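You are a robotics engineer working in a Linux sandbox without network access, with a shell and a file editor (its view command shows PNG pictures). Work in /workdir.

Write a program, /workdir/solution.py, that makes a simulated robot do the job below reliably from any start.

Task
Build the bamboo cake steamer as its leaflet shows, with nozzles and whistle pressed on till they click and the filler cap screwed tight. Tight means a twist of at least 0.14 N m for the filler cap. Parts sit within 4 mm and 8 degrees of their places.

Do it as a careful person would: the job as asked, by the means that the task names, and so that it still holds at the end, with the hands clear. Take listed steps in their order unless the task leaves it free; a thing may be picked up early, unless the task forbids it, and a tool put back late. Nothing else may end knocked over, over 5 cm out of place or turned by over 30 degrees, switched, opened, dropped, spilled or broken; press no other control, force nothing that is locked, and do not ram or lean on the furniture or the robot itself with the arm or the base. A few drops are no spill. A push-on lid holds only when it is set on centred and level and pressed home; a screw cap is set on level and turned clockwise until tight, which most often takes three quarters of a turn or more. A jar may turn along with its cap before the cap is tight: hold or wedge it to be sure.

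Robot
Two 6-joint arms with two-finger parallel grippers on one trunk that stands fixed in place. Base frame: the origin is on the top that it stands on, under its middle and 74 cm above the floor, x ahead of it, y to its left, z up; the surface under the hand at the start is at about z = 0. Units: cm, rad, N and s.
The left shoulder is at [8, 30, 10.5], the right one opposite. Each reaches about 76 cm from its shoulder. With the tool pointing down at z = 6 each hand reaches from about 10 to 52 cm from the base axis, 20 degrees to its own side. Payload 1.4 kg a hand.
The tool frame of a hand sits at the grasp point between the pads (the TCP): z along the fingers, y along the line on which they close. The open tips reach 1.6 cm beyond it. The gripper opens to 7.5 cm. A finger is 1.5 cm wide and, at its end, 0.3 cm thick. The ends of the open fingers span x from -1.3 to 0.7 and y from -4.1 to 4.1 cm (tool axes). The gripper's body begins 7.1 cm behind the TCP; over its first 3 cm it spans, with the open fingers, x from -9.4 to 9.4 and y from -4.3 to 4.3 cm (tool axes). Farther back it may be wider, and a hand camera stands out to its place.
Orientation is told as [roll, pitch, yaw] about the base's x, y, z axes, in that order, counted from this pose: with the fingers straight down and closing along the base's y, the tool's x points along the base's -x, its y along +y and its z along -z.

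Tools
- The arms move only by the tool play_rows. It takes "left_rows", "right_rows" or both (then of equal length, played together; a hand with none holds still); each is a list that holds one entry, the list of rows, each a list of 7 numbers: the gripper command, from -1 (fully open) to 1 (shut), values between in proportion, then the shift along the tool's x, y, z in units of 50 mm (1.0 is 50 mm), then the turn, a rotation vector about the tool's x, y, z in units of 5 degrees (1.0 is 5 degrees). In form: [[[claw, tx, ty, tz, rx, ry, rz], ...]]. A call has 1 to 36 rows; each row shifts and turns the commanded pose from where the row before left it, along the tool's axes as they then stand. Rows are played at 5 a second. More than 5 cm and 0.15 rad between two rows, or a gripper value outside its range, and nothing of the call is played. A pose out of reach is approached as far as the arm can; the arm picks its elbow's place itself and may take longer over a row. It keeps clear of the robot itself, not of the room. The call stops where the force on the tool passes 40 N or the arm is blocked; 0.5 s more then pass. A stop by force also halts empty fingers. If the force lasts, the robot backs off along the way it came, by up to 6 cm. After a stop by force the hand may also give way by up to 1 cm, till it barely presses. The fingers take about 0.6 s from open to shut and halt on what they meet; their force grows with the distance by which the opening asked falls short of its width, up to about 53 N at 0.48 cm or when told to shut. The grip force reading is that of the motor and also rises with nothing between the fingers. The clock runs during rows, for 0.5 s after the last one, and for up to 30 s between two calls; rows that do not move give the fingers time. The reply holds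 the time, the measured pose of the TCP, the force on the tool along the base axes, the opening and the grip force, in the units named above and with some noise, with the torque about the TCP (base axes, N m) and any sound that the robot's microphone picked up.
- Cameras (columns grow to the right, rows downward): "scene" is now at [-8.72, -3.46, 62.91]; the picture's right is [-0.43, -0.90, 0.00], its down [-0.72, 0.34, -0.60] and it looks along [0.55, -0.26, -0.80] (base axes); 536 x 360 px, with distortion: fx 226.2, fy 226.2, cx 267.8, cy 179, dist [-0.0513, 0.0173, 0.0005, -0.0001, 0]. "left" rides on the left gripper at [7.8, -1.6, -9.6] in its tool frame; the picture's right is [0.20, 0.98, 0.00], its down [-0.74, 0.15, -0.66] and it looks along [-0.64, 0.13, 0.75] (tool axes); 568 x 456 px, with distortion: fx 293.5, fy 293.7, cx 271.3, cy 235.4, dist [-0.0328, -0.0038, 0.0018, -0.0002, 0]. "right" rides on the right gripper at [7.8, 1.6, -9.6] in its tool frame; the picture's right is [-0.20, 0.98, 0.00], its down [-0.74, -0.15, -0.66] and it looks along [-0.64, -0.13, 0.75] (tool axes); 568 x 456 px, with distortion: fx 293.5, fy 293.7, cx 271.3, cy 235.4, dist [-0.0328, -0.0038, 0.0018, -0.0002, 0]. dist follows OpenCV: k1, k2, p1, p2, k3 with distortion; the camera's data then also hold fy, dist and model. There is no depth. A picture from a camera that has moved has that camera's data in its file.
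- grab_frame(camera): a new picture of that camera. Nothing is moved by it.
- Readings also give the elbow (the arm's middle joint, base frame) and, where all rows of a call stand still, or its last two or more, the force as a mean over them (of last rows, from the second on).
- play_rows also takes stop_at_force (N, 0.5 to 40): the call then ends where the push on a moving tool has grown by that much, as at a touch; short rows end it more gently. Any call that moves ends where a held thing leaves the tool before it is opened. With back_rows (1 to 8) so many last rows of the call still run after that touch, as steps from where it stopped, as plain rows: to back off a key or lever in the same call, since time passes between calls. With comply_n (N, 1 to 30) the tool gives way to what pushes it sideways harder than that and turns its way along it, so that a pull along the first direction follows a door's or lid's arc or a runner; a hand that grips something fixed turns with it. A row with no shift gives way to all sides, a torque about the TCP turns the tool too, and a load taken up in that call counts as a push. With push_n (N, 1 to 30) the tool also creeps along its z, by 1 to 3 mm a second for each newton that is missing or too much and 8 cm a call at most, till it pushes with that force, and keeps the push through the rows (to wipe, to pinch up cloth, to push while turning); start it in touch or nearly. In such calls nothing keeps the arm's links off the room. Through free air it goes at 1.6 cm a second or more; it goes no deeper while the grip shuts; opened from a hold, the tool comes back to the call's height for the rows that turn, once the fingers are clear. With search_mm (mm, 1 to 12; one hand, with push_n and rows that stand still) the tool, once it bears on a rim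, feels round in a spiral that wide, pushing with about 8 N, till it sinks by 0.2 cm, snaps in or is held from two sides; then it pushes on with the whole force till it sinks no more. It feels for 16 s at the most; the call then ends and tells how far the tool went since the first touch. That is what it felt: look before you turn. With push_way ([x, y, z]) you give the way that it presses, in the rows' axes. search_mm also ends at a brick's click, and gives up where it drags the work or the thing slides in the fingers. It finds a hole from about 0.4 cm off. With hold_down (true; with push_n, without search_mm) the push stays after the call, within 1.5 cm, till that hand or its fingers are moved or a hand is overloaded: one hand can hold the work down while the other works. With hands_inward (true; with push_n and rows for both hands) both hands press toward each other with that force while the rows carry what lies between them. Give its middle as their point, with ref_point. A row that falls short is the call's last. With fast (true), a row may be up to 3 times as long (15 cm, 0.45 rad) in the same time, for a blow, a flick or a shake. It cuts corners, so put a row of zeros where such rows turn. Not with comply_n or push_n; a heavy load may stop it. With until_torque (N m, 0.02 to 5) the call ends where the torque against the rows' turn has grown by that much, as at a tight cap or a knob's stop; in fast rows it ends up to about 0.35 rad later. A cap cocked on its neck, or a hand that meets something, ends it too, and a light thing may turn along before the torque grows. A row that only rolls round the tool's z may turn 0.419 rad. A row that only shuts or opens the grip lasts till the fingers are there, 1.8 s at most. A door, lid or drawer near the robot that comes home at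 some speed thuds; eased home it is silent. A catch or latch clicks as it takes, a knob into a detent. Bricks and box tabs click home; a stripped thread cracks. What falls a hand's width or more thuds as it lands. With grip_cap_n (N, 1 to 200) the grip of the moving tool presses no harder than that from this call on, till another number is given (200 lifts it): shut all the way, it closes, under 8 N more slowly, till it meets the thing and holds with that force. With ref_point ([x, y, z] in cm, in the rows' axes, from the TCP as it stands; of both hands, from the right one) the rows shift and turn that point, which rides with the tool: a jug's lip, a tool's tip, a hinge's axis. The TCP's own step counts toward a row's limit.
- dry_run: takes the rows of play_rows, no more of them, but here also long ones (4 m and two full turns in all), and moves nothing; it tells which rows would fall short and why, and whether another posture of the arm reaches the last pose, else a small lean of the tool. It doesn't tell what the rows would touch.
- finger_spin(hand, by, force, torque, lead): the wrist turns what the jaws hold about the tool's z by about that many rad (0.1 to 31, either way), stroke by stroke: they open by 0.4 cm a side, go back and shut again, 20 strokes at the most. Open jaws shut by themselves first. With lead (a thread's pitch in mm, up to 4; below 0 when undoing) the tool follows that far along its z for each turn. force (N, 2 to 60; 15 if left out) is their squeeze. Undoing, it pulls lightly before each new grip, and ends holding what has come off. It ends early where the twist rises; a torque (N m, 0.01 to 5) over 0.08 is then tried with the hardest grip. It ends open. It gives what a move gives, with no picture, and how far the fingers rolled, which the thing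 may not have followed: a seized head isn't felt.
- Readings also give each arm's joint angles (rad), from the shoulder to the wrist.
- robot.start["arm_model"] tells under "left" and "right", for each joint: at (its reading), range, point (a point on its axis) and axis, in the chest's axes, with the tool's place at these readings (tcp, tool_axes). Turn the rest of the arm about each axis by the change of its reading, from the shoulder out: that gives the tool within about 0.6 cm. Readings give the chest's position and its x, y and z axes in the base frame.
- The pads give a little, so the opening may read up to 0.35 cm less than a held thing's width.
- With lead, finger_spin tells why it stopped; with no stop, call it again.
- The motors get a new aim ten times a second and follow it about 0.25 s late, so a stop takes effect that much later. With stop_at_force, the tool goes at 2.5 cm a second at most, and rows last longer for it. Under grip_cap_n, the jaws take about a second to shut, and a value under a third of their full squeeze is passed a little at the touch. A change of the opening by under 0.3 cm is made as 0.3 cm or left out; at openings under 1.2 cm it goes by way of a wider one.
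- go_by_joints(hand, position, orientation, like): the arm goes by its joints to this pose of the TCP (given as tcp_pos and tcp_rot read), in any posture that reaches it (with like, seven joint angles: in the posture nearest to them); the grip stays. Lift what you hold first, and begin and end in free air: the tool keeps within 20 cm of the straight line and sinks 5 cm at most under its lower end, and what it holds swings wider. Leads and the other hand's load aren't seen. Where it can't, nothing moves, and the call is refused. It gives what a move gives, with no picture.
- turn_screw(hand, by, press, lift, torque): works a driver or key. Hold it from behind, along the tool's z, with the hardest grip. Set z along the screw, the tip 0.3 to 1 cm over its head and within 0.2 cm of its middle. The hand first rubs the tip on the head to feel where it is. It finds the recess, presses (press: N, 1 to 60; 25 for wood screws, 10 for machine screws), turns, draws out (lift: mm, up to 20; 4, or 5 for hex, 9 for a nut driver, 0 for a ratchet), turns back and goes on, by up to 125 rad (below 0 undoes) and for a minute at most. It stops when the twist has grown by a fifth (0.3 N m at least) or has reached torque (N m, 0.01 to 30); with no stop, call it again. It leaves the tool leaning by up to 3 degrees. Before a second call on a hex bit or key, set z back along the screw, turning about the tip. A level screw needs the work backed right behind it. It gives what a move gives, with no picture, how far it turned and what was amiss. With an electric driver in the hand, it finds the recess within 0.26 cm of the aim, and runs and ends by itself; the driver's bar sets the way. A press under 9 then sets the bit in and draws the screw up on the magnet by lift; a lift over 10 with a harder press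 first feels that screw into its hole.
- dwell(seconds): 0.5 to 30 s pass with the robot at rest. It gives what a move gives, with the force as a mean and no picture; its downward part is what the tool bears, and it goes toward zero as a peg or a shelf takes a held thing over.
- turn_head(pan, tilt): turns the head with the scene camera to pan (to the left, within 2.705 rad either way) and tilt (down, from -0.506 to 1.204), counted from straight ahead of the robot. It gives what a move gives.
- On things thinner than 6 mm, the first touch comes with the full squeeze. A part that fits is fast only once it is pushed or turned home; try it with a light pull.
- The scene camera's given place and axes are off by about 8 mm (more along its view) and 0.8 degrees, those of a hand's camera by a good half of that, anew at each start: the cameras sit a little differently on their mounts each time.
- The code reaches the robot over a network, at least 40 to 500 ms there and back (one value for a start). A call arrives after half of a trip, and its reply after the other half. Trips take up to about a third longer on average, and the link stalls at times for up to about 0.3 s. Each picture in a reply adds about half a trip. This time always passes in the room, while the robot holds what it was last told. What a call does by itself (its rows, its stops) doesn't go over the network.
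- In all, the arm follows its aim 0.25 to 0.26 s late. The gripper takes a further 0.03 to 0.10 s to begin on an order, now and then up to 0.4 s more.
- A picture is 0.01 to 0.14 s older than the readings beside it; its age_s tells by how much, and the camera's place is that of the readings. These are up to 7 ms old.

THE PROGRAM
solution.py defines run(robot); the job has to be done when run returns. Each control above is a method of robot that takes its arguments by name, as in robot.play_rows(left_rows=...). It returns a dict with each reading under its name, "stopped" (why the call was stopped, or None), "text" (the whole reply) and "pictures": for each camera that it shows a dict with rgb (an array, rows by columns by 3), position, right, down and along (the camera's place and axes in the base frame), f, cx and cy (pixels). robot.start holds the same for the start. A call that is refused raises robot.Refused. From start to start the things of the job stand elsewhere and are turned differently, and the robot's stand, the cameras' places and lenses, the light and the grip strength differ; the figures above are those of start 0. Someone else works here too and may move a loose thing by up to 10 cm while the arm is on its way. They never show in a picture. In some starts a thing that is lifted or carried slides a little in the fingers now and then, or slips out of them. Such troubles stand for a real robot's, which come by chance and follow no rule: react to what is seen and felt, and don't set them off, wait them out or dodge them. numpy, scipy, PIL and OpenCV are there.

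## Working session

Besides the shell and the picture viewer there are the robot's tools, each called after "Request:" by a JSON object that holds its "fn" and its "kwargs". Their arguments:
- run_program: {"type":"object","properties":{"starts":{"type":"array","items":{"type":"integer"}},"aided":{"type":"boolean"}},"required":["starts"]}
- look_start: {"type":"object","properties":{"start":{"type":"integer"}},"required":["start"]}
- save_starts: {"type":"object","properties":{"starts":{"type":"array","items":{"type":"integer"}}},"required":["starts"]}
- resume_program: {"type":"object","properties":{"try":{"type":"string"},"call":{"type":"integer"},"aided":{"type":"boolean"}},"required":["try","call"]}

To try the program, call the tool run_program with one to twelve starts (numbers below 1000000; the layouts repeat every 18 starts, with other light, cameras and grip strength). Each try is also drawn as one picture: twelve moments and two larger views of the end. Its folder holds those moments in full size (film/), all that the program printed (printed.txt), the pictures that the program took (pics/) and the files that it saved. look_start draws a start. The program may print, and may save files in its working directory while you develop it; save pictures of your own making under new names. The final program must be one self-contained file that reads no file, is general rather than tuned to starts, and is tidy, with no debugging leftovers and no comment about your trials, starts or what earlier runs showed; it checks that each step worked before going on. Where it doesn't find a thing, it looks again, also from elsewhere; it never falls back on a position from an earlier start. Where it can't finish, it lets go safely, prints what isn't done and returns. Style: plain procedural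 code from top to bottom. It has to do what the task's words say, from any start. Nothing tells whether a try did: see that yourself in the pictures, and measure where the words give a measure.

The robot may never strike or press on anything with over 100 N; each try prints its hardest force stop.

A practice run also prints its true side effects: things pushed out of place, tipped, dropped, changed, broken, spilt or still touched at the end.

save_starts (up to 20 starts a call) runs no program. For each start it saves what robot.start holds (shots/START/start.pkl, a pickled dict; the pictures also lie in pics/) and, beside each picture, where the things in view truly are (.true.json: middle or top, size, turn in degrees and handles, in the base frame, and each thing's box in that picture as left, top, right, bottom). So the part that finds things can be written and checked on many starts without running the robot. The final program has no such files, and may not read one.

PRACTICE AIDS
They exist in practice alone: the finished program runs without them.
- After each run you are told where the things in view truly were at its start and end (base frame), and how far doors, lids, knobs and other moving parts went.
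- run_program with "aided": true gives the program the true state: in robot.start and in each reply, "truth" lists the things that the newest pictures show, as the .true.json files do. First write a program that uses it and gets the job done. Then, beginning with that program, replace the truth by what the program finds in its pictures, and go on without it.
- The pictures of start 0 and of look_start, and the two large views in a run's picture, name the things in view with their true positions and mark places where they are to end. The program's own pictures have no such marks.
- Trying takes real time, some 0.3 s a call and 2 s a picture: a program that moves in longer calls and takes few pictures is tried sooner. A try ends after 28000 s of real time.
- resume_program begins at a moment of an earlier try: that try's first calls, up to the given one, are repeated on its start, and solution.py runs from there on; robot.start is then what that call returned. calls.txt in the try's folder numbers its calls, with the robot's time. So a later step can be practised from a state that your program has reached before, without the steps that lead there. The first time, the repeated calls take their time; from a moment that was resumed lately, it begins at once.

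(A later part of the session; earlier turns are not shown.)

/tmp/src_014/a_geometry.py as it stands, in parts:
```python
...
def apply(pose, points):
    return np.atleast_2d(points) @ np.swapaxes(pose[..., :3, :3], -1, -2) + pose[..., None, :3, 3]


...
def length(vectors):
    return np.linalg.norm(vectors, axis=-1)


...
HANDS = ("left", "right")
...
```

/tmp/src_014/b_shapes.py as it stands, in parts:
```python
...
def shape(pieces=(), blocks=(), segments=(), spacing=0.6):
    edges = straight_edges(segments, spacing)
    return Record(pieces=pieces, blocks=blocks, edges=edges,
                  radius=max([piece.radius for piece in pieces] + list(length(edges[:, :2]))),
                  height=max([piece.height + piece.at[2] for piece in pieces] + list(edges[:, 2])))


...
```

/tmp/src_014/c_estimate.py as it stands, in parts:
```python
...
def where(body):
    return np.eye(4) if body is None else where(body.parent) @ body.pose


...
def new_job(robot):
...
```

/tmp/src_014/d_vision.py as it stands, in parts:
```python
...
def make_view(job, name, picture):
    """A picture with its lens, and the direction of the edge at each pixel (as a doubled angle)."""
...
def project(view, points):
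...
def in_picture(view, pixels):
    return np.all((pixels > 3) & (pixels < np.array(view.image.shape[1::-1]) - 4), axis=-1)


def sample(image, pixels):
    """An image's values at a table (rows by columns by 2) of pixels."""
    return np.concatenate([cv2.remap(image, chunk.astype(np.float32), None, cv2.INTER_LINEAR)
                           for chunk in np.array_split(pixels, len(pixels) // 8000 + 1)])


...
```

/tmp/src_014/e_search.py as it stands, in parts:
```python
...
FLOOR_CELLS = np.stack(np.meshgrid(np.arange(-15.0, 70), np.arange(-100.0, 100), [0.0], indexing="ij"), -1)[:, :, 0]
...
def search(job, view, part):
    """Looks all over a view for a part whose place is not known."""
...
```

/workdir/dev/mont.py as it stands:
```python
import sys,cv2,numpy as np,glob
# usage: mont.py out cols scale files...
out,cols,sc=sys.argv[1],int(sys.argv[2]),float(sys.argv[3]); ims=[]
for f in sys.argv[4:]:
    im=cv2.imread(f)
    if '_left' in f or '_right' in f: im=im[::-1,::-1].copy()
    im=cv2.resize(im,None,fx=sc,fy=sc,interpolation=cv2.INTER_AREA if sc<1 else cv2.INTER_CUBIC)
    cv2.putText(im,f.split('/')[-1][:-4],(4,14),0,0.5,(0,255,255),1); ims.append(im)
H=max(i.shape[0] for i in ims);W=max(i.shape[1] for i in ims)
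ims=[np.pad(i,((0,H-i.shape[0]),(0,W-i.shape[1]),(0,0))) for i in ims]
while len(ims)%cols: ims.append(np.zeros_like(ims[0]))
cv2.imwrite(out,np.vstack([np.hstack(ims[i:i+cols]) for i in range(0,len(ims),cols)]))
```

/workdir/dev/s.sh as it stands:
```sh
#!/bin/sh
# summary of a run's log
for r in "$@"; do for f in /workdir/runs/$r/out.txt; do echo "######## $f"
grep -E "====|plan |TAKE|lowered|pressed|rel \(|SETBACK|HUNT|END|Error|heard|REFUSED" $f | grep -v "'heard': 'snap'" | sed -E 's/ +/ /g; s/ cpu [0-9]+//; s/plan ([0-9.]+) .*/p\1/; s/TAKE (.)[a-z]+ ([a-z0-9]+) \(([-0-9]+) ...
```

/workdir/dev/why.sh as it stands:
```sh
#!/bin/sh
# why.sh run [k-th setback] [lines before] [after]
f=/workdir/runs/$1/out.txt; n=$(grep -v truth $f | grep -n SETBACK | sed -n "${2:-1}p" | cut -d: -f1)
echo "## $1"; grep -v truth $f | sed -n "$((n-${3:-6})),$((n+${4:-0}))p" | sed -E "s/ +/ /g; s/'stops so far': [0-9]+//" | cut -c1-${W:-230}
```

View /workdir/v/a.png

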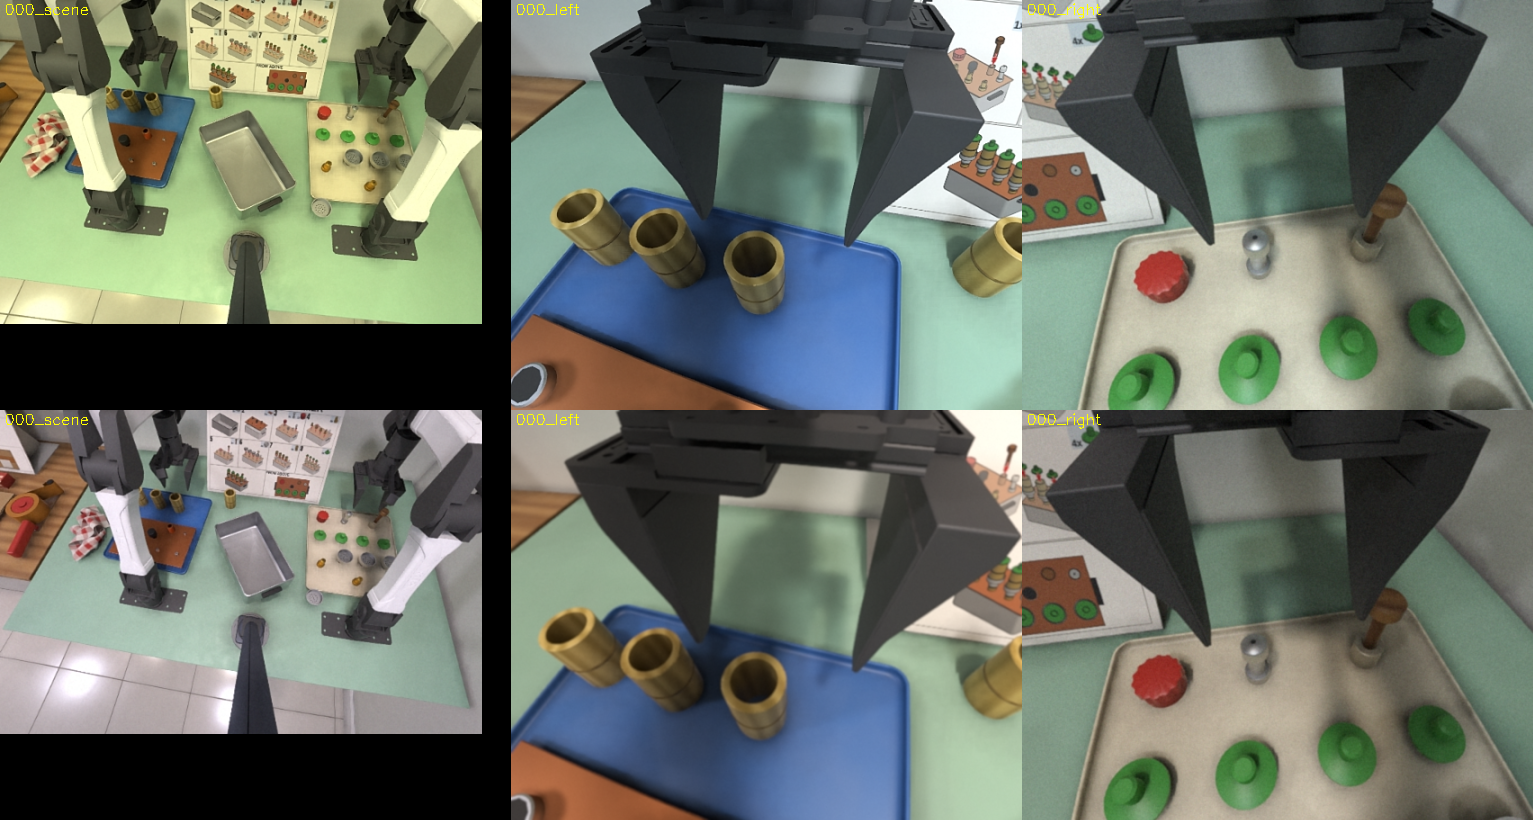

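Request:
{"fn": "save_starts", "kwargs": {"starts": [2000,2001,2002,2003,2004,2005,2006,2007,2008,2009,2010,2011,2012,2013,2014,2015,2016,2017,2018,2019]}}

```text
shots/2000: start.pkl, pics/000_scene.true.json, pics/000_right.true.json, pics/000_left.true.json
shots/2001: start.pkl, pics/000_scene.true.json, pics/000_right.true.json, pics/000_left.true.json
shots/2002: start.pkl, pics/000_scene.true.json, pics/000_right.true.json, pics/000_left.true.json
shots/2003: start.pkl, pics/000_scene.true.json, pics/000_right.true.json, pics/000_left.true.json
shots/2004: start.pkl, pics/000_scene.true.json, pics/000_right.true.json, pics/000_left.true.json
shots/2005: start.pkl, pics/000_scene.true.json, pics/000_right.true.json, pics/000_left.true.json
shots/2006: start.pkl, pics/000_scene.true.json, pics/000_right.true.json, pics/000_left.true.json
shots/2007: start.pkl, pics/000_scene.true.json, pics/000_right.true.json, pics/000_left.true.json
shots/2008: start.pkl, pics/000_scene.true.json, pics/000_right.true.json, pics/000_left.true.json
shots/2009: start.pkl, pics/000_scene.true.json, pics/000_right.true.json, pics/000_left.true.json
shots/2010: start.pkl, pics/000_scene.true.json, pics/000_right.true.json, pics/000_left.true.json
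shots/2011: start.pkl, pics/000_scene.true.json, pics/000_right.true.json, pics/000_left.true.json
shots/2012: start.pkl, pics/000_scene.true.json, pics/000_right.true.json, pics/000_left.true.json
shots/2013: start.pkl, pics/000_scene.true.json, pics/000_right.true.json, pics/000_left.true.json
shots/2014: start.pkl, pics/000_scene.true.json, pics/000_right.true.json, pics/000_left.true.json
shots/2015: start.pkl, pics/000_scene.true.json, pics/000_right.true.json, pics/000_left.true.json
shots/2016: start.pkl, pics/000_scene.true.json, pics/000_right.true.json, pics/000_left.true.json
shots/2017: start.pkl, pics/000_scene.true.json, pics/000_right.true.json, pics/000_left.true.json
shots/2018: start.pkl, pics/000_scene.true.json, pics/000_right.true.json, pics/000_left.true.json
shots/2019: start.pkl, pics/000_scene.true.json, pics/000_right.true.json, pics/000_left.true.json
```

Request:
{"fn": "save_starts", "kwargs": {"starts": [2020,2021,2022,2023,2024,2025,2026,2027,2028,2029,2030,2031,2032,2033,2034,2035,2036,2037,2038,2039]}}

```text
shots/2020: start.pkl, pics/000_scene.true.json, pics/000_right.true.json, pics/000_left.true.json
shots/2021: start.pkl, pics/000_scene.true.json, pics/000_right.true.json, pics/000_left.true.json
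shots/2022: start.pkl, pics/000_scene.true.json, pics/000_right.true.json, pics/000_left.true.json
shots/2023: start.pkl, pics/000_scene.true.json, pics/000_right.true.json, pics/000_left.true.json
shots/2024: start.pkl, pics/000_scene.true.json, pics/000_right.true.json, pics/000_left.true.json
shots/2025: start.pkl, pics/000_scene.true.json, pics/000_right.true.json, pics/000_left.true.json
shots/2026: start.pkl, pics/000_scene.true.json, pics/000_right.true.json, pics/000_left.true.json
shots/2027: start.pkl, pics/000_scene.true.json, pics/000_right.true.json, pics/000_left.true.json
shots/2028: start.pkl, pics/000_scene.true.json, pics/000_right.true.json, pics/000_left.true.json
shots/2029: start.pkl, pics/000_scene.true.json, pics/000_right.true.json, pics/000_left.true.json
shots/2030: start.pkl, pics/000_scene.true.json, pics/000_right.true.json, pics/000_left.true.json
shots/2031: start.pkl, pics/000_scene.true.json, pics/000_right.true.json, pics/000_left.true.json
shots/2032: start.pkl, pics/000_scene.true.json, pics/000_right.true.json, pics/000_left.true.json
shots/2033: start.pkl, pics/000_scene.true.json, pics/000_right.true.json, pics/000_left.true.json
shots/2034: start.pkl, pics/000_scene.true.json, pics/000_right.true.json, pics/000_left.true.json
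shots/2035: start.pkl, pics/000_scene.true.json, pics/000_right.true.json, pics/000_left.true.json
shots/2036: start.pkl, pics/000_scene.true.json, pics/000_right.true.json, pics/000_left.true.json
shots/2037: start.pkl, pics/000_scene.true.json, pics/000_right.true.json, pics/000_left.true.json
shots/2038: start.pkl, pics/000_scene.true.json, pics/000_right.true.json, pics/000_left.true.json
shots/2039: start.pkl, pics/000_scene.true.json, pics/000_right.true.json, pics/000_left.true.json
```

```bash
cd /workdir/dev && cat > t11.py <<'E'
from lib import *
import glob
starts=sorted(int(d.split('/')[-1]) for d in glob.glob('../shots/*'))
def raw(image):
    light=np.log(image+4); return light[...,::2]-light[...,1:2]
def mode(t):
    H,xe,ye=np.histogram2d(t[:,0],t[:,1],bins=80,range=[[-.8,.8],[-.8,.8]])
    H=cv2.GaussianBlur(H,(0,0),1.2); i,j=np.unravel_index(H.argmax(),H.shape); return np.array([xe[i]+.01,ye[j]+.01])
R=[]
for i in starts:
    st=pickle.load(open(f'../shots/{i}/start.pkl','rb')); job=new_job(Record(start=st))
    v=make_view(job,'scene',st['pictures']['scene'])
    cells=FLOOR_CELLS[15:50,65:135]; px=project(v,cells); ok=in_picture(v,px)
    t=sample(raw(v.image),px)[ok]; m=mode(t); br=np.median(sample(v.image,px)[ok][length(t-m)<.06],0)
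    row=[i,*m,br[1],v.lens[0,0],*v.image.shape[:2]]
    for h in HANDS:
        v=make_view(job,h,st['pictures'][h]); arm=job.arms[h]
        pts=np.array([(x,s*3.9,z) for s in(-1,1) for x in (-2,-1,0) for z in (-4,-3,-2,-1)],float)
        px=project(v,apply(where(arm.tool),pts))[None]
        c=np.median(sample(cv2.GaussianBlur(v.image,(0,0),3),px)[0],0)
        T=raw(cv2.GaussianBlur(v.image,(0,0),2))[::3,::3]; I=v.image[::3,::3,1]
        t=T[(I>70)&(length(T-(-.2,-.1))<.3)&(T.sum(-1)<-.12)]
        row+=[*raw(c),c[1],*(mode(t) if len(t) else (0,0)),len(t)/I.size]
    R.append(row)
R=np.array(R); np.save('/tmp/R.npy',R)
print(len(R)); print(R.min(0)); print(R.max(0)); print(R.std(0)); print(np.median(R,0))
for c in (1,10,16):
    d=length(R[:,c:c+2]-(-.2,-.1)); print(R[np.argsort(-d)[:8]][:,[0,*range(1,7)] if c==1 else [0,*range(c-3,c+3)]])
E
python3 t11.py
```

```text
98
[  0.    -0.31  -0.37 130.85 212.8  360.   536.    -0.15  -0.12  27.68  -0.29  -0.19   0.08  -0.15  -0.17  26.68  -0.29  -0.25   0.15]
[2039.     -0.13   -0.05  235.32  295.3   360.    536.      0.03    0.06   58.55   -0.11   -0.07    0.37    0.1     0.03   63.56   -0.07   -0.07    0.61]
[888.65   0.03   0.04  17.94  24.55   0.     0.     0.04   0.04   7.09   0.03   0.03   0.07   0.04   0.04   6.37   0.03   0.03   0.12]
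[1010.5    -0.19   -0.11  157.53  256.    360.    536.     -0.06   -0.03   42.3    -0.19   -0.13    0.27   -0.06   -0.05   41.41   -0.21   -0.13    0.25]
[[  27.     -0.17   -0.37  195.18  275.9   360.    536.  ]
 [1000.     -0.31   -0.05  134.45  227.6   360.    536.  ]
 [1002.     -0.15   -0.17  181.04  293.3   360.    536.  ]
 [2016.     -0.13   -0.15  142.84  256.5   360.    536.  ]
 [2037.     -0.13   -0.13  174.43  282.4   360.    536.  ]
 [  53.     -0.15   -0.15  160.37  264.8   360.    536.  ]
 [1018.     -0.15   -0.15  185.71  242.8   360.    536.  ]
 [   9.     -0.13   -0.09  168.9   235.4   360.    536.  ]]
[[2005.      0.03   -0.08   53.36   -0.11   -0.19    0.29]
 [1008.      0.02   -0.12   51.     -0.13   -0.19    0.36]
 [2000.      0.01   -0.08   43.5    -0.13   -0.17    0.22]
 [2028.     -0.14    0.02   34.91   -0.29   -0.11    0.27]
 [2006.     -0.04   -0.08   46.39   -0.15   -0.17    0.27]
 [   9.     -0.04   -0.11   51.09   -0.15   -0.17    0.25]
 [  52.     -0.03   -0.08   33.75   -0.17   -0.17    0.28]
 [2019.     -0.02   -0.06   44.46   -0.17   -0.17    0.24]]
[[2028.      0.1    -0.17   35.29   -0.07   -0.25    0.17]
 [2031.     -0.01   -0.07   33.78   -0.17   -0.21    0.2 ]
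 [  48.      0.06   -0.07   41.26   -0.13   -0.19    0.2 ]
 [2022.     -0.02   -0.09   34.09   -0.15   -0.19    0.18]
 [2017.      0.05   -0.05   40.31   -0.13   -0.17    0.25]
 [1001.      0.     -0.07   51.22   -0.17   -0.19    0.26]
 [1018.     -0.03   -0.12   45.68   -0.17   -0.19    0.26]
 [2010.     -0.02   -0.11   40.47   -0.17   -0.19    0.23]]
```

```bash
cd /workdir && for s in 23 32 34; do grep -v truth runs/014_start$s/out.txt | grep "LOOK right" | head -2 | cut -c1-220; done; for s in 23 32 34; do n=$(grep "LOOK right" runs/014_start$s/out.txt | head -1 | sed -E 's/ *#([0-9]+).*/\1/'); OUT=/tmp/o$s.png python3 dev/ov.py 014_start$s 1 0.9 $n; done; python3 -c "
import cv2,numpy as np
cv2.imwrite('v/a.png',np.hstack([cv2.imread('/tmp/o%d.png'%s) for s in (23,32,34)]))"
```

```text
#17 LOOK right boi0:85/29 cap2:6/1 cap2:16/5 tub17:-4/6 tub17:7/5 lost: []
#19 LOOK right boi0:72/10 tub17:0/7 tub17:10/11 lost: []
#16 LOOK right boi0:87/20 tub5:0/5 tub5:12/9 ?dec1:0 ?tub17:0 lost: ['dec1', 'tub17']
#18 LOOK right boi0:64/10 tub5:7/0 tub5:14/6 ?dec1:0 ?tub17:24 lost: ['dec1', 'tub17']
#16 LOOK right boi0:89/29 tub9:6/0 tub9:10/3 ?dec1:0 ?tub13:0 lost: ['dec1', 'tub13', 'tub17']
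#18 LOOK right boi0:72/9 tub9:7/1 tub9:13/9 ?dec1:0 ?tub13:0 lost: ['dec1', 'tub13', 'tub17']
```

View /workdir/v/a.png

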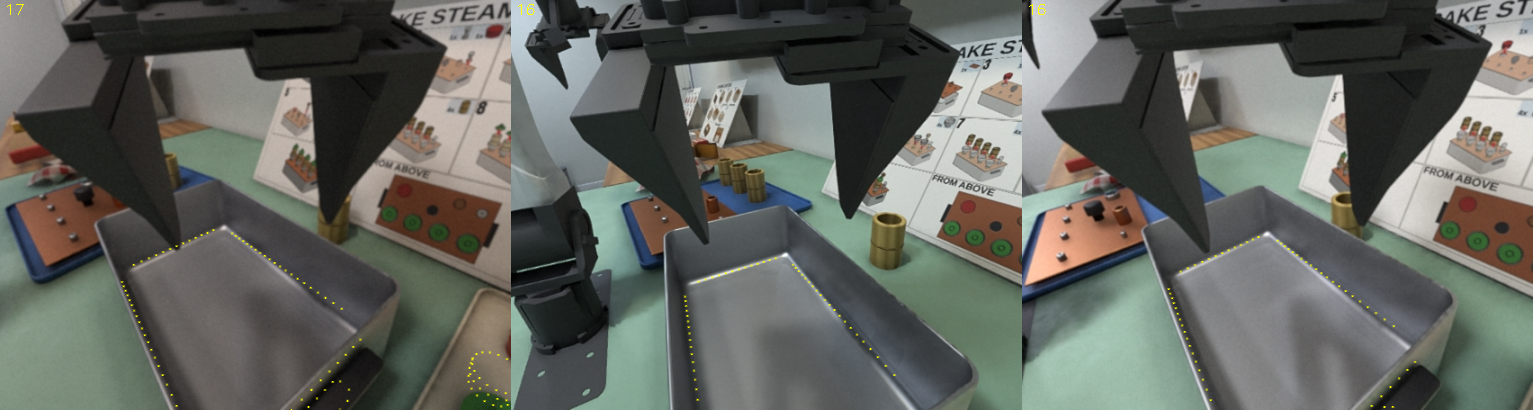

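```bash
cd /workdir && python3 dev/mont.py v/a.png 3 0.95 shots/0/pics/*scene.png shots/7/pics/*scene.png shots/8/pics/*scene.png runs/014_start32/pics/00[1-9]_scene.png runs/014_start34/pics/00[1-5]_scene.png; dev/s.sh 014_start18 014_start19 | cut -c1-420
```

```text
######## /workdir/runs/014_start18/out.txt
==== deck call 30| p4.9| r dec1 (20,1) t160| lowered 0.03 [-0.08 -0.07]| rel (0.10 0.04 7.23 y-0 l0.1)
whistle call 45| p0.0| r whi4 (47,-58) t160| lowered 0.17 [ 0.03 -0.05]| pressed 28 0.04 [ 0.04 -0.06] click| rel (9.98 4.26 1.07 y-170 l0.1)
cap call 63| p3.3| r cap2 (47,-50) t160| lowered 0.66 [0.03 0.04]| pressed 5 0.56 [0.05 0.02] | pressed 10 {'search_mm': 7} 0.55 [-0.65 -0.88] | pressed 6 0.56 [-0.84 -0.92] | rel (-8.13 4.49 1.67 y180 l0.0)| SETBACK the cap does not sit right|HUNT cap2
cap call 123| SETBACK a cap is nowhere to be seen|HUNT cap2
cap call 162| SETBACK a cap is nowhere to be seen|HUNT cap2
cap call 197| SETBACK a cap is nowhere to be seen|HUNT cap2
cap call 236| SETBACK a cap is nowhere to be seen|END calls 239 clock 642 real 952
######## /workdir/runs/014_start19/out.txt
==== deck call 25| p13.7| l dec1 (25,48) t160| lowered 0.13 [0.05 0.04]| rel (-0.03 -0.01 7.28 y-0 l0.1)
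whistle call 42| SETBACK no arm gets the whistle to its place
whistle call 44| SETBACK no arm gets the whistle to its place
whistle call 45| SETBACK no arm gets the whistle to its place
whistle call 46| SETBACK no arm gets the whistle to its place
whistle call 47| SETBACK no arm gets the whistle to its place|END calls 49 clock 94 real 175
```

View /workdir/v/a.png

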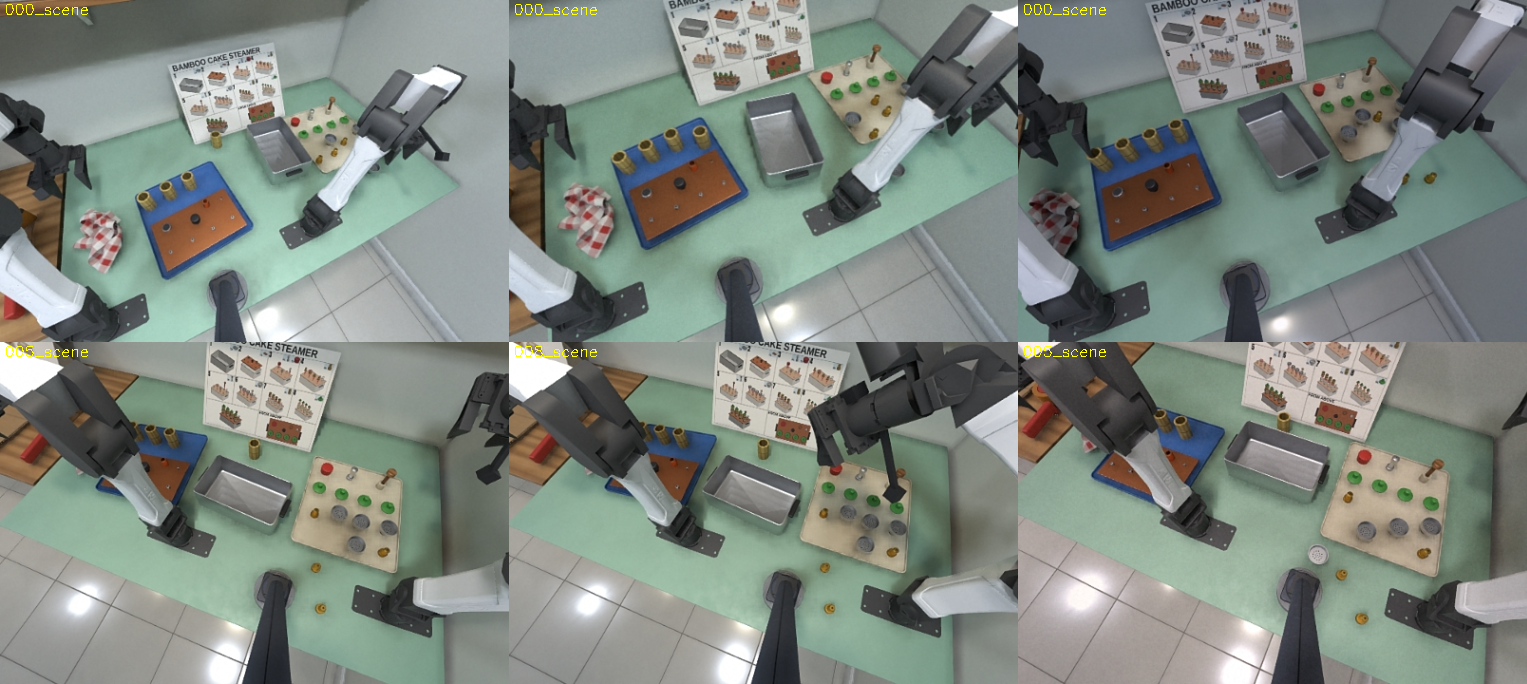

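```bash
cd /workdir && W=200 dev/why.sh 014_start18 1 42 1; W=400 dev/why.sh 014_start19 1 3 0; grep "whi4:[0-9]*(" runs/014_start19/out.txt | grep -o "+whi4[^)]*)"; grep -o "+boi0[^)]*)" runs/014_start19/out.txt
```

```text
## 014_start18
 trail [ 0.06 0.05 -0.01] [ 0.26 -0.09 0.06] tool (47.15 -50.42 2.85 y-11 l160.0) 
 #69 t168 play r n4 [47.8, -50.77, 6.65] F [-0.4, -0.4, 0.0] M [-0.01, 0.01, -0.01] o 3.65 g 53.1 
 trail [ 0.11 0.01 -0.09] [0.26 0. 0.06] tool (47.19 -50.46 6.18 y-11 l160.1) held (47.47 -50.51 3.73 y-1 l0.1)
 LINE UP
 #70 t172 play r n12 [44.11, -38.71, 14.03] F [0.9, -0.2, 1.0] M [0.04, 0.01, -0.01] o 3.65 g 52.8 
 trail [ 0.15 -0.08 0.04] [0.14 0.07 0.32] tool (43.36 -38.82 13.62 y-13 l160.1) held (43.64 -38.88 11.18 y-4 l0.2)
 #71 LOOK right dec1:80/1 cap2:48/2 sto6:71/1 sto10:74/0 rod3:56/0 lost: []
 #72 t174 play r n3 [43.88, -38.58, 12.56] F [-0.2, -0.9, -0.5] M [0.0, 0.0, 0.02] o 3.65 g 53.2 
 trail [ 0.01 -0.11 0.04] [0.58 0.26 0.2 ] tool (43.13 -38.72 12.12 y-14 l160.1) held (43.34 -38.78 9.94 y-4 l0.3)
 #73 LOOK right dec1:71/1 cap2:48/1 sto6:72/0 sto10:72/0 rod3:58/1 lost: []
 place (43.49 -38.78 8.89 y-4 l0.0)
 LOWER
 #74 t176 play r n2 [44.07, -38.5, 12.39] F [0.1, -0.5, -0.1] M [0.03, 0.03, 0.0] o 3.65 g 52.8 
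 trail [ 0.02 -0.1 0.04] [0.26 0.22 0.16] tool (43.30 -38.68 11.90 y-14 l159.4) held (43.50 -38.77 9.73 y-4 l0.4)
 #75 t178 play r n6 {'stop_at_force': 4} [44.07, -38.47, 12.22] F [-0.9, -0.5, -0.5] M [0.04, -0.02, -0.01] o 3.65 g 53.1 stopped in row 3 (right hand): TOUCH 
 trail [0. 0. 0.] [0. 0. 0.] tool (43.30 -38.64 11.72 y-14 l159.0) held (43.52 -38.74 9.55 y-4 l0.6)
 lowered 0.66 [0.03 0.04]
 PRESS
 #76 t180 play r n10 {'push_n': 5} [44.08, -38.49, 12.11] F [-0.5, -0.4, 5.2] M [0.04, 0.11, 0.02] o 3.65 g 53.1 
 trail [0. 0. 0.] [0. 0. 0.] tool (43.31 -38.66 11.61 y-14 l159.0) held (43.53 -38.76 9.44 y-4 l0.6)
 #77 t183 play r n7 {'push_n': 1} [44.09, -38.48, 12.12] F [-0.7, 0.1, 3.3] M [0.01, 0.07, 0.03] o 3.65 g 52.8 
 trail [0. 0. 0.] [0. 0. 0.] tool (43.32 -38.66 11.62 y-14 l159.0) held (43.54 -38.75 9.45 y-4 l0.6)
 pressed 5 0.56 [0.05 0.02] 
 PRESS
 #78 t200 play r n10 {'push_n': 10, 'search_mm': 7} [43.91, -39.13, 12.14] F [0.5, 2.5, 7.8] M [0.1, 0.09, -0.06] o 3.65 g 52.5 {'the right tool went since the first touch': [-0.04, -0.27, 0.03]}
 trail [0. 0. 0.] [0. 0. 0.] tool (43.16 -39.24 11.62 y-14 l157.1) held (43.47 -39.26 9.45 y-4 l3.2)
 #79 t202 play r n7 {'push_n': 1} [43.34, -39.49, 12.12] F [-0.1, 0.4, 1.9] M [0.07, -0.01, -0.01] o 3.65 g 52.2 
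 trail [0. 0. 0.] [0. 0. 0.] tool (42.59 -39.60 11.61 y-14 l158.3) held (42.84 -39.66 9.44 y-4 l1.4)
 pressed 10 {'search_mm': 7} 0.55 [-0.65 -0.88] 
 PRESS
 #80 t205 play r n10 {'push_n': 6} [43.34, -39.47, 12.08] F [0.3, 0.9, 9.3] M [0.2, 0.01, -0.01] o 3.65 g 52.3 
 trail [0. 0. 0.] [0. 0. 0.] tool (42.59 -39.58 11.57 y-14 l158.3) held (42.84 -39.64 9.40 y-4 l1.4)
 #81 t208 play r n7 {'push_n': 1} [43.16, -39.52, 12.13] F [-0.4, 0.8, 3.6] M [0.08, 0.02, 0.02] o 3.65 g 52.9 
 trail [0. 0. 0.] [0. 0. 0.] tool (42.41 -39.63 11.63 y-14 l158.7) held (42.65 -39.70 9.46 y-4 l0.9)
 pressed 6 0.56 [-0.84 -0.92] 
 LET GO
 #82 t209 play r n3 [43.1, -39.59, 12.04] F [0.4, -0.4, 0.2] M [0.02, 0.0, -0.01] o 4.84 g 0.1 
 trail [-0.06 -0.07 -0.09] [ 0.18 0.15 -0.16] tool (42.35 -39.69 11.55 y-14 l158.9) 
 #83 t211 play r n4 [43.01, -39.6, 14.95] F [-0.7, -0.1, -0.8] M [0.01, -0.01, -0.01] o 4.84 g 0.2 
 trail [-0.12 -0.11 -0.17] [ 0.02 0.47 -0.08] tool (42.28 -39.72 14.47 y-14 l159.2) 
 #84 LOOK right dec1:70/2 cap2:19/9 cap2:45/13 sto6:71/0 sto10:74/0 rod3:59/1 lost: []
 rel (-8.13 4.49 1.67 y180 l0.0)
 SETBACK the cap does not sit right
#85 t216 play r n18 [9.27, -64.82, 28.74] F [0.3, -0.7, 0.6] M [-0.03, 0.05, 0.03] o 7.46 g 0.1 
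## 014_start19
 #42 LOOK left dec1:66/1 tub17:78/1 cup20:71/0 lost: []
 rel (-0.03 -0.01 7.28 y-0 l0.1)
==== FIT whistle call 42 cpu 12
 SETBACK no arm gets the whistle to its place
+whi4:47(12.39 30.77 0.00 y0 l0.0)
+boi0:85(35.97 17.26 0.00 y92 l0.0)
```

```bash
cd /workdir && CROP=170,170,420,380 python3 dev/ov.py 014_start18 3 2 71 73 84; grep -A1 -E "#(73|84|86) LOOK" runs/014_start18/out.txt | cut -c1-260; grep -E "FIT cap" -A60 runs/014_start*/out.txt | grep -E "lowered|pressed" | head -60 | sed -E 's/runs.014_start//; s/.out.txt-//; s/ +/ /g' | paste -sd'|' | cut -c1-1500
```

```text
  #73 LOOK right dec1:71/1 cap2:48/1 sto6:72/0 sto10:72/0 rod3:58/1 lost: []
     truth boi0 d[-0.64 -0.38  0.  ] z[0.0, 8.0] T0; cap2 d[-0.82 -0.43  0.12] z[9.8, 12.2] T1
--
  #84 LOOK right dec1:70/2 cap2:19/9 cap2:45/13 sto6:71/0 sto10:74/0 rod3:59/1 lost: []
     truth boi0 d[-0.64 -0.39  0.  ] z[0.0, 8.0] T0; cap2 d[-0.13 -0.05 -0.06] z[7.9, 12.4] T26
--
#86 LOOK scene dec1:54/2 cup16:1/1 cup20:60/0 tub9:86/0 tub13:84/0 tub5:88/0 sto6:59/0 tub17:69/0 sto10:61/0 sto14:62/0 whi4:49/1 noz7:48/0 rod3:53/1 ?cap2:0 lost: ['cap2']
   truth boi0 d[-0.61 -0.39  0.  ] z[0.0, 8.0] T0
18 lowered 0.66 [0.03 0.04]|18 pressed 5 0.56 [0.05 0.02] |18 pressed 10 {'search_mm': 7} 0.55 [-0.65 -0.88] |18 pressed 6 0.56 [-0.84 -0.92] |20 lowered -0.10 [-0.12 -0.04]|20 pressed 6 -0.08 [-0.14 -0.02] |22 lowered 0.11 [-0.13 0.1 ]|22 pressed 6 -0.01 [-0.12 0.1 ] |24 lowered 0.56 [-0.02 0.06]|24 pressed 5 0.00 [-0.04 -0.07] |24 pressed 6 0.04 [-0.06 -0.03] |25 lowered 0.44 [-0.07 0.02]|25 pressed 5 0.11 [-0.14 -0.09] |25 pressed 6 0.13 [-0.13 -0. ] |28 lowered 0.05 [-0.12 -0.09]|28 pressed 6 0.02 [-0.09 -0.1 ] |29 lowered 0.06 [-0.19 0. ]|29 pressed 6 -0.02 [-0.18 0.04] 
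```

View /workdir/v/a.png

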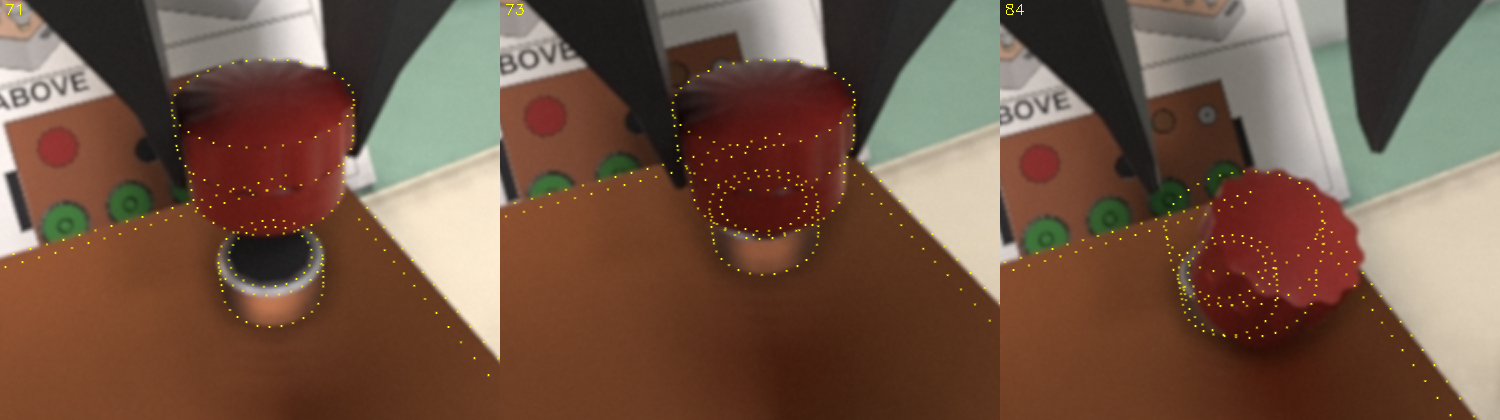

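```bash
cd /workdir && W=170 dev/why.sh 014_start29 1 9 0; cat > dev/seats.py <<'E'
import re,glob,sys,numpy as np
np.set_printoptions(precision=2,suppress=True,linewidth=200)
R={}
for pat in sys.argv[1:]:
  for f in sorted(glob.glob('/workdir/runs/%s/out.txt'%pat)):
    cur=None
    for l in open(f):
        m=re.search(r'TAKE (\w+) (\w\w\w)',l)
        if m: hand,kind=m.groups()
        m=re.search(r'tool \(\S+ \S+ \S+ y(\S+) l',l)
        if m: yaw=np.radians(float(m.group(1)))
        m=re.search(r'place \(\S+ \S+ (\S+)',l)
        if m: z=float(m.group(1))
        m=re.search(r'(lowered|pressed \d+ (?:\{.*\})?) *(-?\d\.\d+) \[(.*)\]',l)
        if m and z>2:
            d=np.array(m.group(3).split(),float); d=np.array([[np.cos(yaw),np.sin(yaw)],[-np.sin(yaw),np.cos(yaw)]])@d
            if m.group(1)=='lowered': cur=[]; R.setdefault(kind,[]).append((f.split('/')[-2][4:].replace('start',''),hand[0],cur))
            cur.append(('S' if 'search' in l else 'L' if 'low' in m.group(1) else 'p',float(m.group(2)),d))
for k,v in R.items():
    print(k,len(v))
    for h in 'lr':
        ok=[c[-1][2] for s,hh,c in v if hh==h and c[-1][1]<.4]; 
        if ok: print('  ',h,len(ok),'final',np.mean(ok,0),np.std(ok,0),'height',np.mean([c[-1][1] for s,hh,c in v if hh==h and c[-1][1]<.4]).round(2))
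    print('   '+' | '.join(s+h+' '+' '.join('%s%.1f'%e[:2] for e in c) for s,h,c in v if c[0][1]>.3))
E
python3 dev/seats.py '01[34]*'
```

```text
## 014_start29
 #27 t67 play l n14 [27.59, 45.43, 8.28] F [0.2, 0.1, 1.0] M [0.01, -0.01, 0.03] o 5.3 g 0.0 
 trail [0.04 0.06 0.09] [-0.04 -0.07 -0.08] tool (26.98 45.31 8.25 y51 l160.0) 
 #28 LOOK left dec1:73/2 tub13:90/0 tub17:76/0 lost: []
 #29 t69 play l n5 [28.58, 47.11, 4.45] F [0.3, -0.2, -0.2] M [-0.04, 0.02, 0.0] o 5.3 g 0.0 
 trail [-0.03 0.01 0.04] [ 0.06 -0.14 0.01] tool (28.10 46.91 4.33 y51 l160.0) 
 #30 t70 play l n3 [28.67, 46.99, 4.44] F [-2.2, 0.2, 0.3] M [-0.13, -0.25, 0.02] o 2.69 g 56.4 
 trail [ 0.06 -0.11 0.03] [-0.11 0. -0.16] tool (28.18 46.79 4.33 y51 l160.2) 
 #31 t72 play l n4 [28.59, 46.83, 7.69] F [-0.6, -0.2, 0.2] M [-0.03, -0.03, -0.01] o 0.0 g 43.2 stopped in row 4 (left hand): the held thing left the tool 
 trail [0. 0. 0.] [0. 0. 0.] tool (28.07 46.70 7.58 y51 l160.3) held (27.10 46.96 3.67 y-89 l0.1)
 SETBACK the deck has slipped out of the fingers
dec 14
   l 9 final [0.01 0.04] [0.04 0.13] height 0.22
   r 3 final [ 0.04 -0.04] [0.06 0.07] height 0.13
   3l L0.7 p0.4 | 34l L0.8 p0.6 | 34l L0.8 p0.6
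whi 10
   l 1 final [-0.02  0.07] [0. 0.] height 0.18
   r 9 final [0.11 0.01] [0.17 0.05] height 0.02
   20l L0.3 p0.2 | 22r L0.3 p0.0
cap 10
   l 2 final [ 0.04 -0.  ] [0.01 0.01] height 0.09
   r 7 final [-0.08  0.  ] [0.04 0.21] height 0.02
   1l L0.4 p0.1 p0.1 | 8r L0.6 S0.1 p0.1 | 18r L0.7 p0.6 S0.6 p0.6 | 24r L0.6 p0.0 p0.0 | 25r L0.4 p0.1 p0.1
noz 22
   l 10 final [0.07 0.08] [0.05 0.05] height 0.1
   r 12 final [0.   0.06] [0.08 0.07] height 0.07
   1l L0.9 S0.1 | 1l L0.9 S0.2 | 1l L0.8 S0.1 | 1r L0.7 S-0.0 | 3l L1.0 S0.1 | 3l L0.8 S0.1 | 3l L0.8 S0.1 | 3r L0.8 S0.1 | 8r L0.7 S0.0 | 8r L0.6 S0.1 | 24l L1.1 S0.1 | 24r L0.9 S0.1 | 24r L0.8 S0.1 | 24r L0.8 S0.0 | 25r L0.9 S0.2 | 25r L0.9 S0.1 | 25r L0.8 S0.1 | 25r L0.9 S0.2 | 28l L0.8 S0.1 | 28l L0.8 S0.1 | 28l L0.9 S0.0 | 28r L0.8 S-0.0
rod 5
   l 2 final [-0.02  0.01] [0.   0.02] height 0.26
   r 3 final [-0.06  0.05] [0.05 0.03] height 0.23
   
cup 30
   l 8 final [-0.    0.02] [0.05 0.04] height 0.16
   r 12 final [-0.06  0.02] [0.05 0.06] height 0.13
   25r L1.9 p1.8 | 25r L1.8 p1.8 | 25r L1.8 p1.8 | 25r L1.8 p1.8 | 25r L1.8 p1.8 | 25r L1.8 p1.8 | 25r L1.7 p1.7 | 25r L1.7 p1.7 | 25r L1.7 p1.7 | 25r L1.7 p1.6
tub 19
   l 15 final [ 0.04 -0.04] [0.06 0.08] height 0.02
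   r 4 final [-0.03 -0.02] [0.03 0.12] height 0.02
   1l L0.9 p-0.1 | 3l L0.9 p-0.1 | 25r L1.0 p-0.0
sto 16
   l 5 final [ 0.04 -0.02] [0.05 0.08] height 0.18
   r 11 final [ 0.05 -0.04] [0.05 0.06] height 0.12
   
```

```bash
cd /workdir && dev/s.sh 014_start25 | grep "^cup" | cut -c1-330; W=200 dev/why.sh 014_start25 1 24 0
```

```text
cup call 209| p0.0| r cup16 (28,-46) t160| lowered 1.91 [ 0.04 -0.02]| pressed 3 1.80 [ 0.02 -0.05] | lowered 1.82 [-0.07 -0.03]| pressed 3 1.78 [ 0.04 -0.04] | lowered 1.80 [0.04 0.04]| pressed 3 1.82 [0.09 0.02] | SETBACK the cup does not go home|lowered 0.09 [-0.06 0.03]|rel (28.30 -46.18 0.45 y2 l0.4)
cup call 259| p0.0| r cup12 (16,-67) t160| lowered 1.82 [0.07 0.02]| pressed 3 1.76 [ 0.12 -0.01] | lowered 1.83 [0.1 0.06]| pressed 3 1.80 [0.11 0.07] | lowered 1.80 [0.01 0.03]| pressed 3 1.77 [0.02 0.04] | SETBACK the cup does not go home|lowered 0.07 [-0.01 -0.01]|rel (16.86 -67.97 -0.01 y-2 l0.5)
cup call 307| p0.1| r cup12 (16,-67) t164| lowered 1.72 [0.1 0.01]| pressed 3 1.68 [0.13 0.05] | lowered 1.72 [ 0.02 -0.01]| pressed 3 1.70 [ 0. -0.] | lowered 1.72 [0.11 0.01]| pressed 3 1.68 [0.1 0.04] | SETBACK the cup does not go home|lowered 0.12 [-0.04 -0.05]|rel (16.85 -68.02 -0.01 y9 l1.0)
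cup call 356| p0.1| r cup16 (28,-46) t164| lowered 0.11 [-0.07 -0.04]| rel (-0.02 0.08 1.72 y-110 l1.4)
cup call 371| p0.2| r cup12 (16,-68) t163| lowered 0.15 [-0.07 -0.06]| rel (0.00 0.04 1.74 y-70 l0.2)
cup call 387| p0.2| r cup20 (32,-69) t160| lowered 1.66 [ 0.17 -0.08]| pressed 3 1.64 [ 0.15 -0.06] | lowered 0.04 [-0.01 -0.07]| rel (0.00 0.05 1.72 y-110 l0.5)
cup call 414| p0.4| r cup8 (9,-46) t160| lowered 0.16 [-0.18 0.1 ]| rel (0.06 0.03 1.72 y-50 l1.6)
## 014_start25
 trail [ 0.06 -0.02 -0.15] [ 0.39 0.34 -0.02] tool (40.10 -21.47 15.95 y10 l160.6) held (40.39 -21.47 12.99 y50 l1.5)
 #237 LOOK right cup16:67/0 cap2:63/3 noz7:75/0 noz11:71/1 tub5:94/2 lost: []
 #238 t539 play r n2 [40.22, -22.25, 14.89] F [2.2, 1.2, 0.3] M [0.0, -0.04, -0.03] o 4.68 g 52.2 
 trail [-0.08 -0.02 -0.13] [-0.22 0.58 0. ] tool (39.92 -21.51 14.91 y10 l160.9) held (40.18 -21.48 11.96 y50 l0.8)
 #239 LOOK right cup16:62/0 cap2:60/3 noz7:70/3 noz11:60/3 tub5:94/1 lost: []
 place (40.35 -21.48 9.79 y50 l0.0)
 LOWER
 #240 t541 play r n2 [40.35, -22.42, 14.68] F [0.7, 0.4, 0.2] M [0.01, 0.01, -0.01] o 4.68 g 52.2 
 trail [-0.13 -0.08 -0.22] [-0.08 0.74 -0.22] tool (40.02 -21.61 14.67 y11 l160.6) held (40.30 -21.54 11.72 y50 l0.1)
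 #241 t542 play r n2 [40.4, -22.3, 14.7] F [-0.2, 0.0, -1.5] M [0.03, -0.01, 0.02] o 4.68 g 51.8 
 trail [-0.12 -0.02 -0.16] [-0.02 0.75 -0.33] tool (40.07 -21.49 14.69 y11 l160.5) held (40.35 -21.42 11.74 y50 l0.1)
 #242 t544 play r n2 [40.41, -22.28, 14.56] F [0.5, 0.0, 1.2] M [0.04, 0.02, 0.01] o 4.68 g 51.9 
 trail [-0.09 0.06 -0.2 ] [-0.09 0.56 -0.16] tool (40.08 -21.48 14.55 y11 l160.3) held (40.37 -21.41 11.60 y50 l0.2)
 #243 t545 play r n10 {'stop_at_force': 4} [40.42, -22.32, 14.55] F [-1.5, -0.1, -1.0] M [0.0, 0.0, 0.02] o 4.68 g 52.3 stopped in row 2 (right hand): TOUCH 
 trail [0. 0. 0.] [0. 0. 0.] tool (40.09 -21.51 14.54 y11 l160.3) held (40.38 -21.44 11.59 y50 l0.2)
 lowered 1.80 [0.04 0.04]
 PRESS
 #244 t548 play r n10 {'push_n': 3} [40.47, -22.36, 14.56] F [-0.6, -0.3, -0.3] M [0.0, 0.04, -0.04] o 4.68 g 52.0 
 trail [0. 0. 0.] [0. 0. 0.] tool (40.14 -21.55 14.55 y11 l160.3) held (40.43 -21.48 11.60 y50 l0.2)
 #245 t550 play r n7 {'push_n': 1} [40.47, -22.34, 14.57] F [-0.4, 0.0, 0.3] M [0.02, 0.0, 0.0] o 4.68 g 51.7 
 trail [0. 0. 0.] [0. 0. 0.] tool (40.14 -21.54 14.56 y11 l160.2) held (40.44 -21.46 11.61 y50 l0.3)
 pressed 3 1.82 [0.09 0.02] 
 #246 t551 play r n3 [40.46, -22.41, 16.0] F [-0.8, 0.4, -0.7] M [0.01, 0.0, -0.01] o 4.68 g 51.6 
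 trail [-0.03 -0.07 -0.1 ] [-0.13 0.08 -0.04] tool (40.12 -21.62 15.99 y11 l160.3) held (40.41 -21.55 13.04 y50 l0.2)
 SETBACK the cup does not go home
```

```bash
cd /workdir && grep -A1 -E "#(218|228|239|268|316) LOOK" runs/014_start25/out.txt | cut -c1-330; CROP=150,150,440,400 python3 dev/ov.py 014_start25 3 1.7 237 239 316
```

```text
  #218 LOOK right cup16:67/0 cap2:57/0 noz7:70/1 noz11:55/2 tub5:92/0 lost: []
     truth boi0 d[-0.07  0.75 -0.02] z[0.0, 8.0] T0; cup16 d[-0.27  0.84  0.09] z[11.9, 15.1] T0; rod3 d[-0.07  0.82  0.02] z[8.3, 16.5] T0; noz19 d[-0.12  0.76 -0.15] z[8.3, 11.7] T3; noz11 d[ 0.07  0.85 -0.27] z[8.3, 11.6] T2
--
  #239 LOOK right cup16:62/0 cap2:60/3 noz7:70/3 noz11:60/3 tub5:94/1 lost: []
     truth boi0 d[-0.07  0.75 -0.02] z[0.0, 8.0] T0; cup16 d[-0.24  0.8   0.06] z[11.7, 15.0] T1; rod3 d[-0.06  0.82  0.02] z[8.3, 16.5] T0; noz19 d[-0.11  0.76 -0.15] z[8.3, 11.7] T3; noz11 d[ 0.05  0.82 -0.16] z[8.3, 11.5] T0
```

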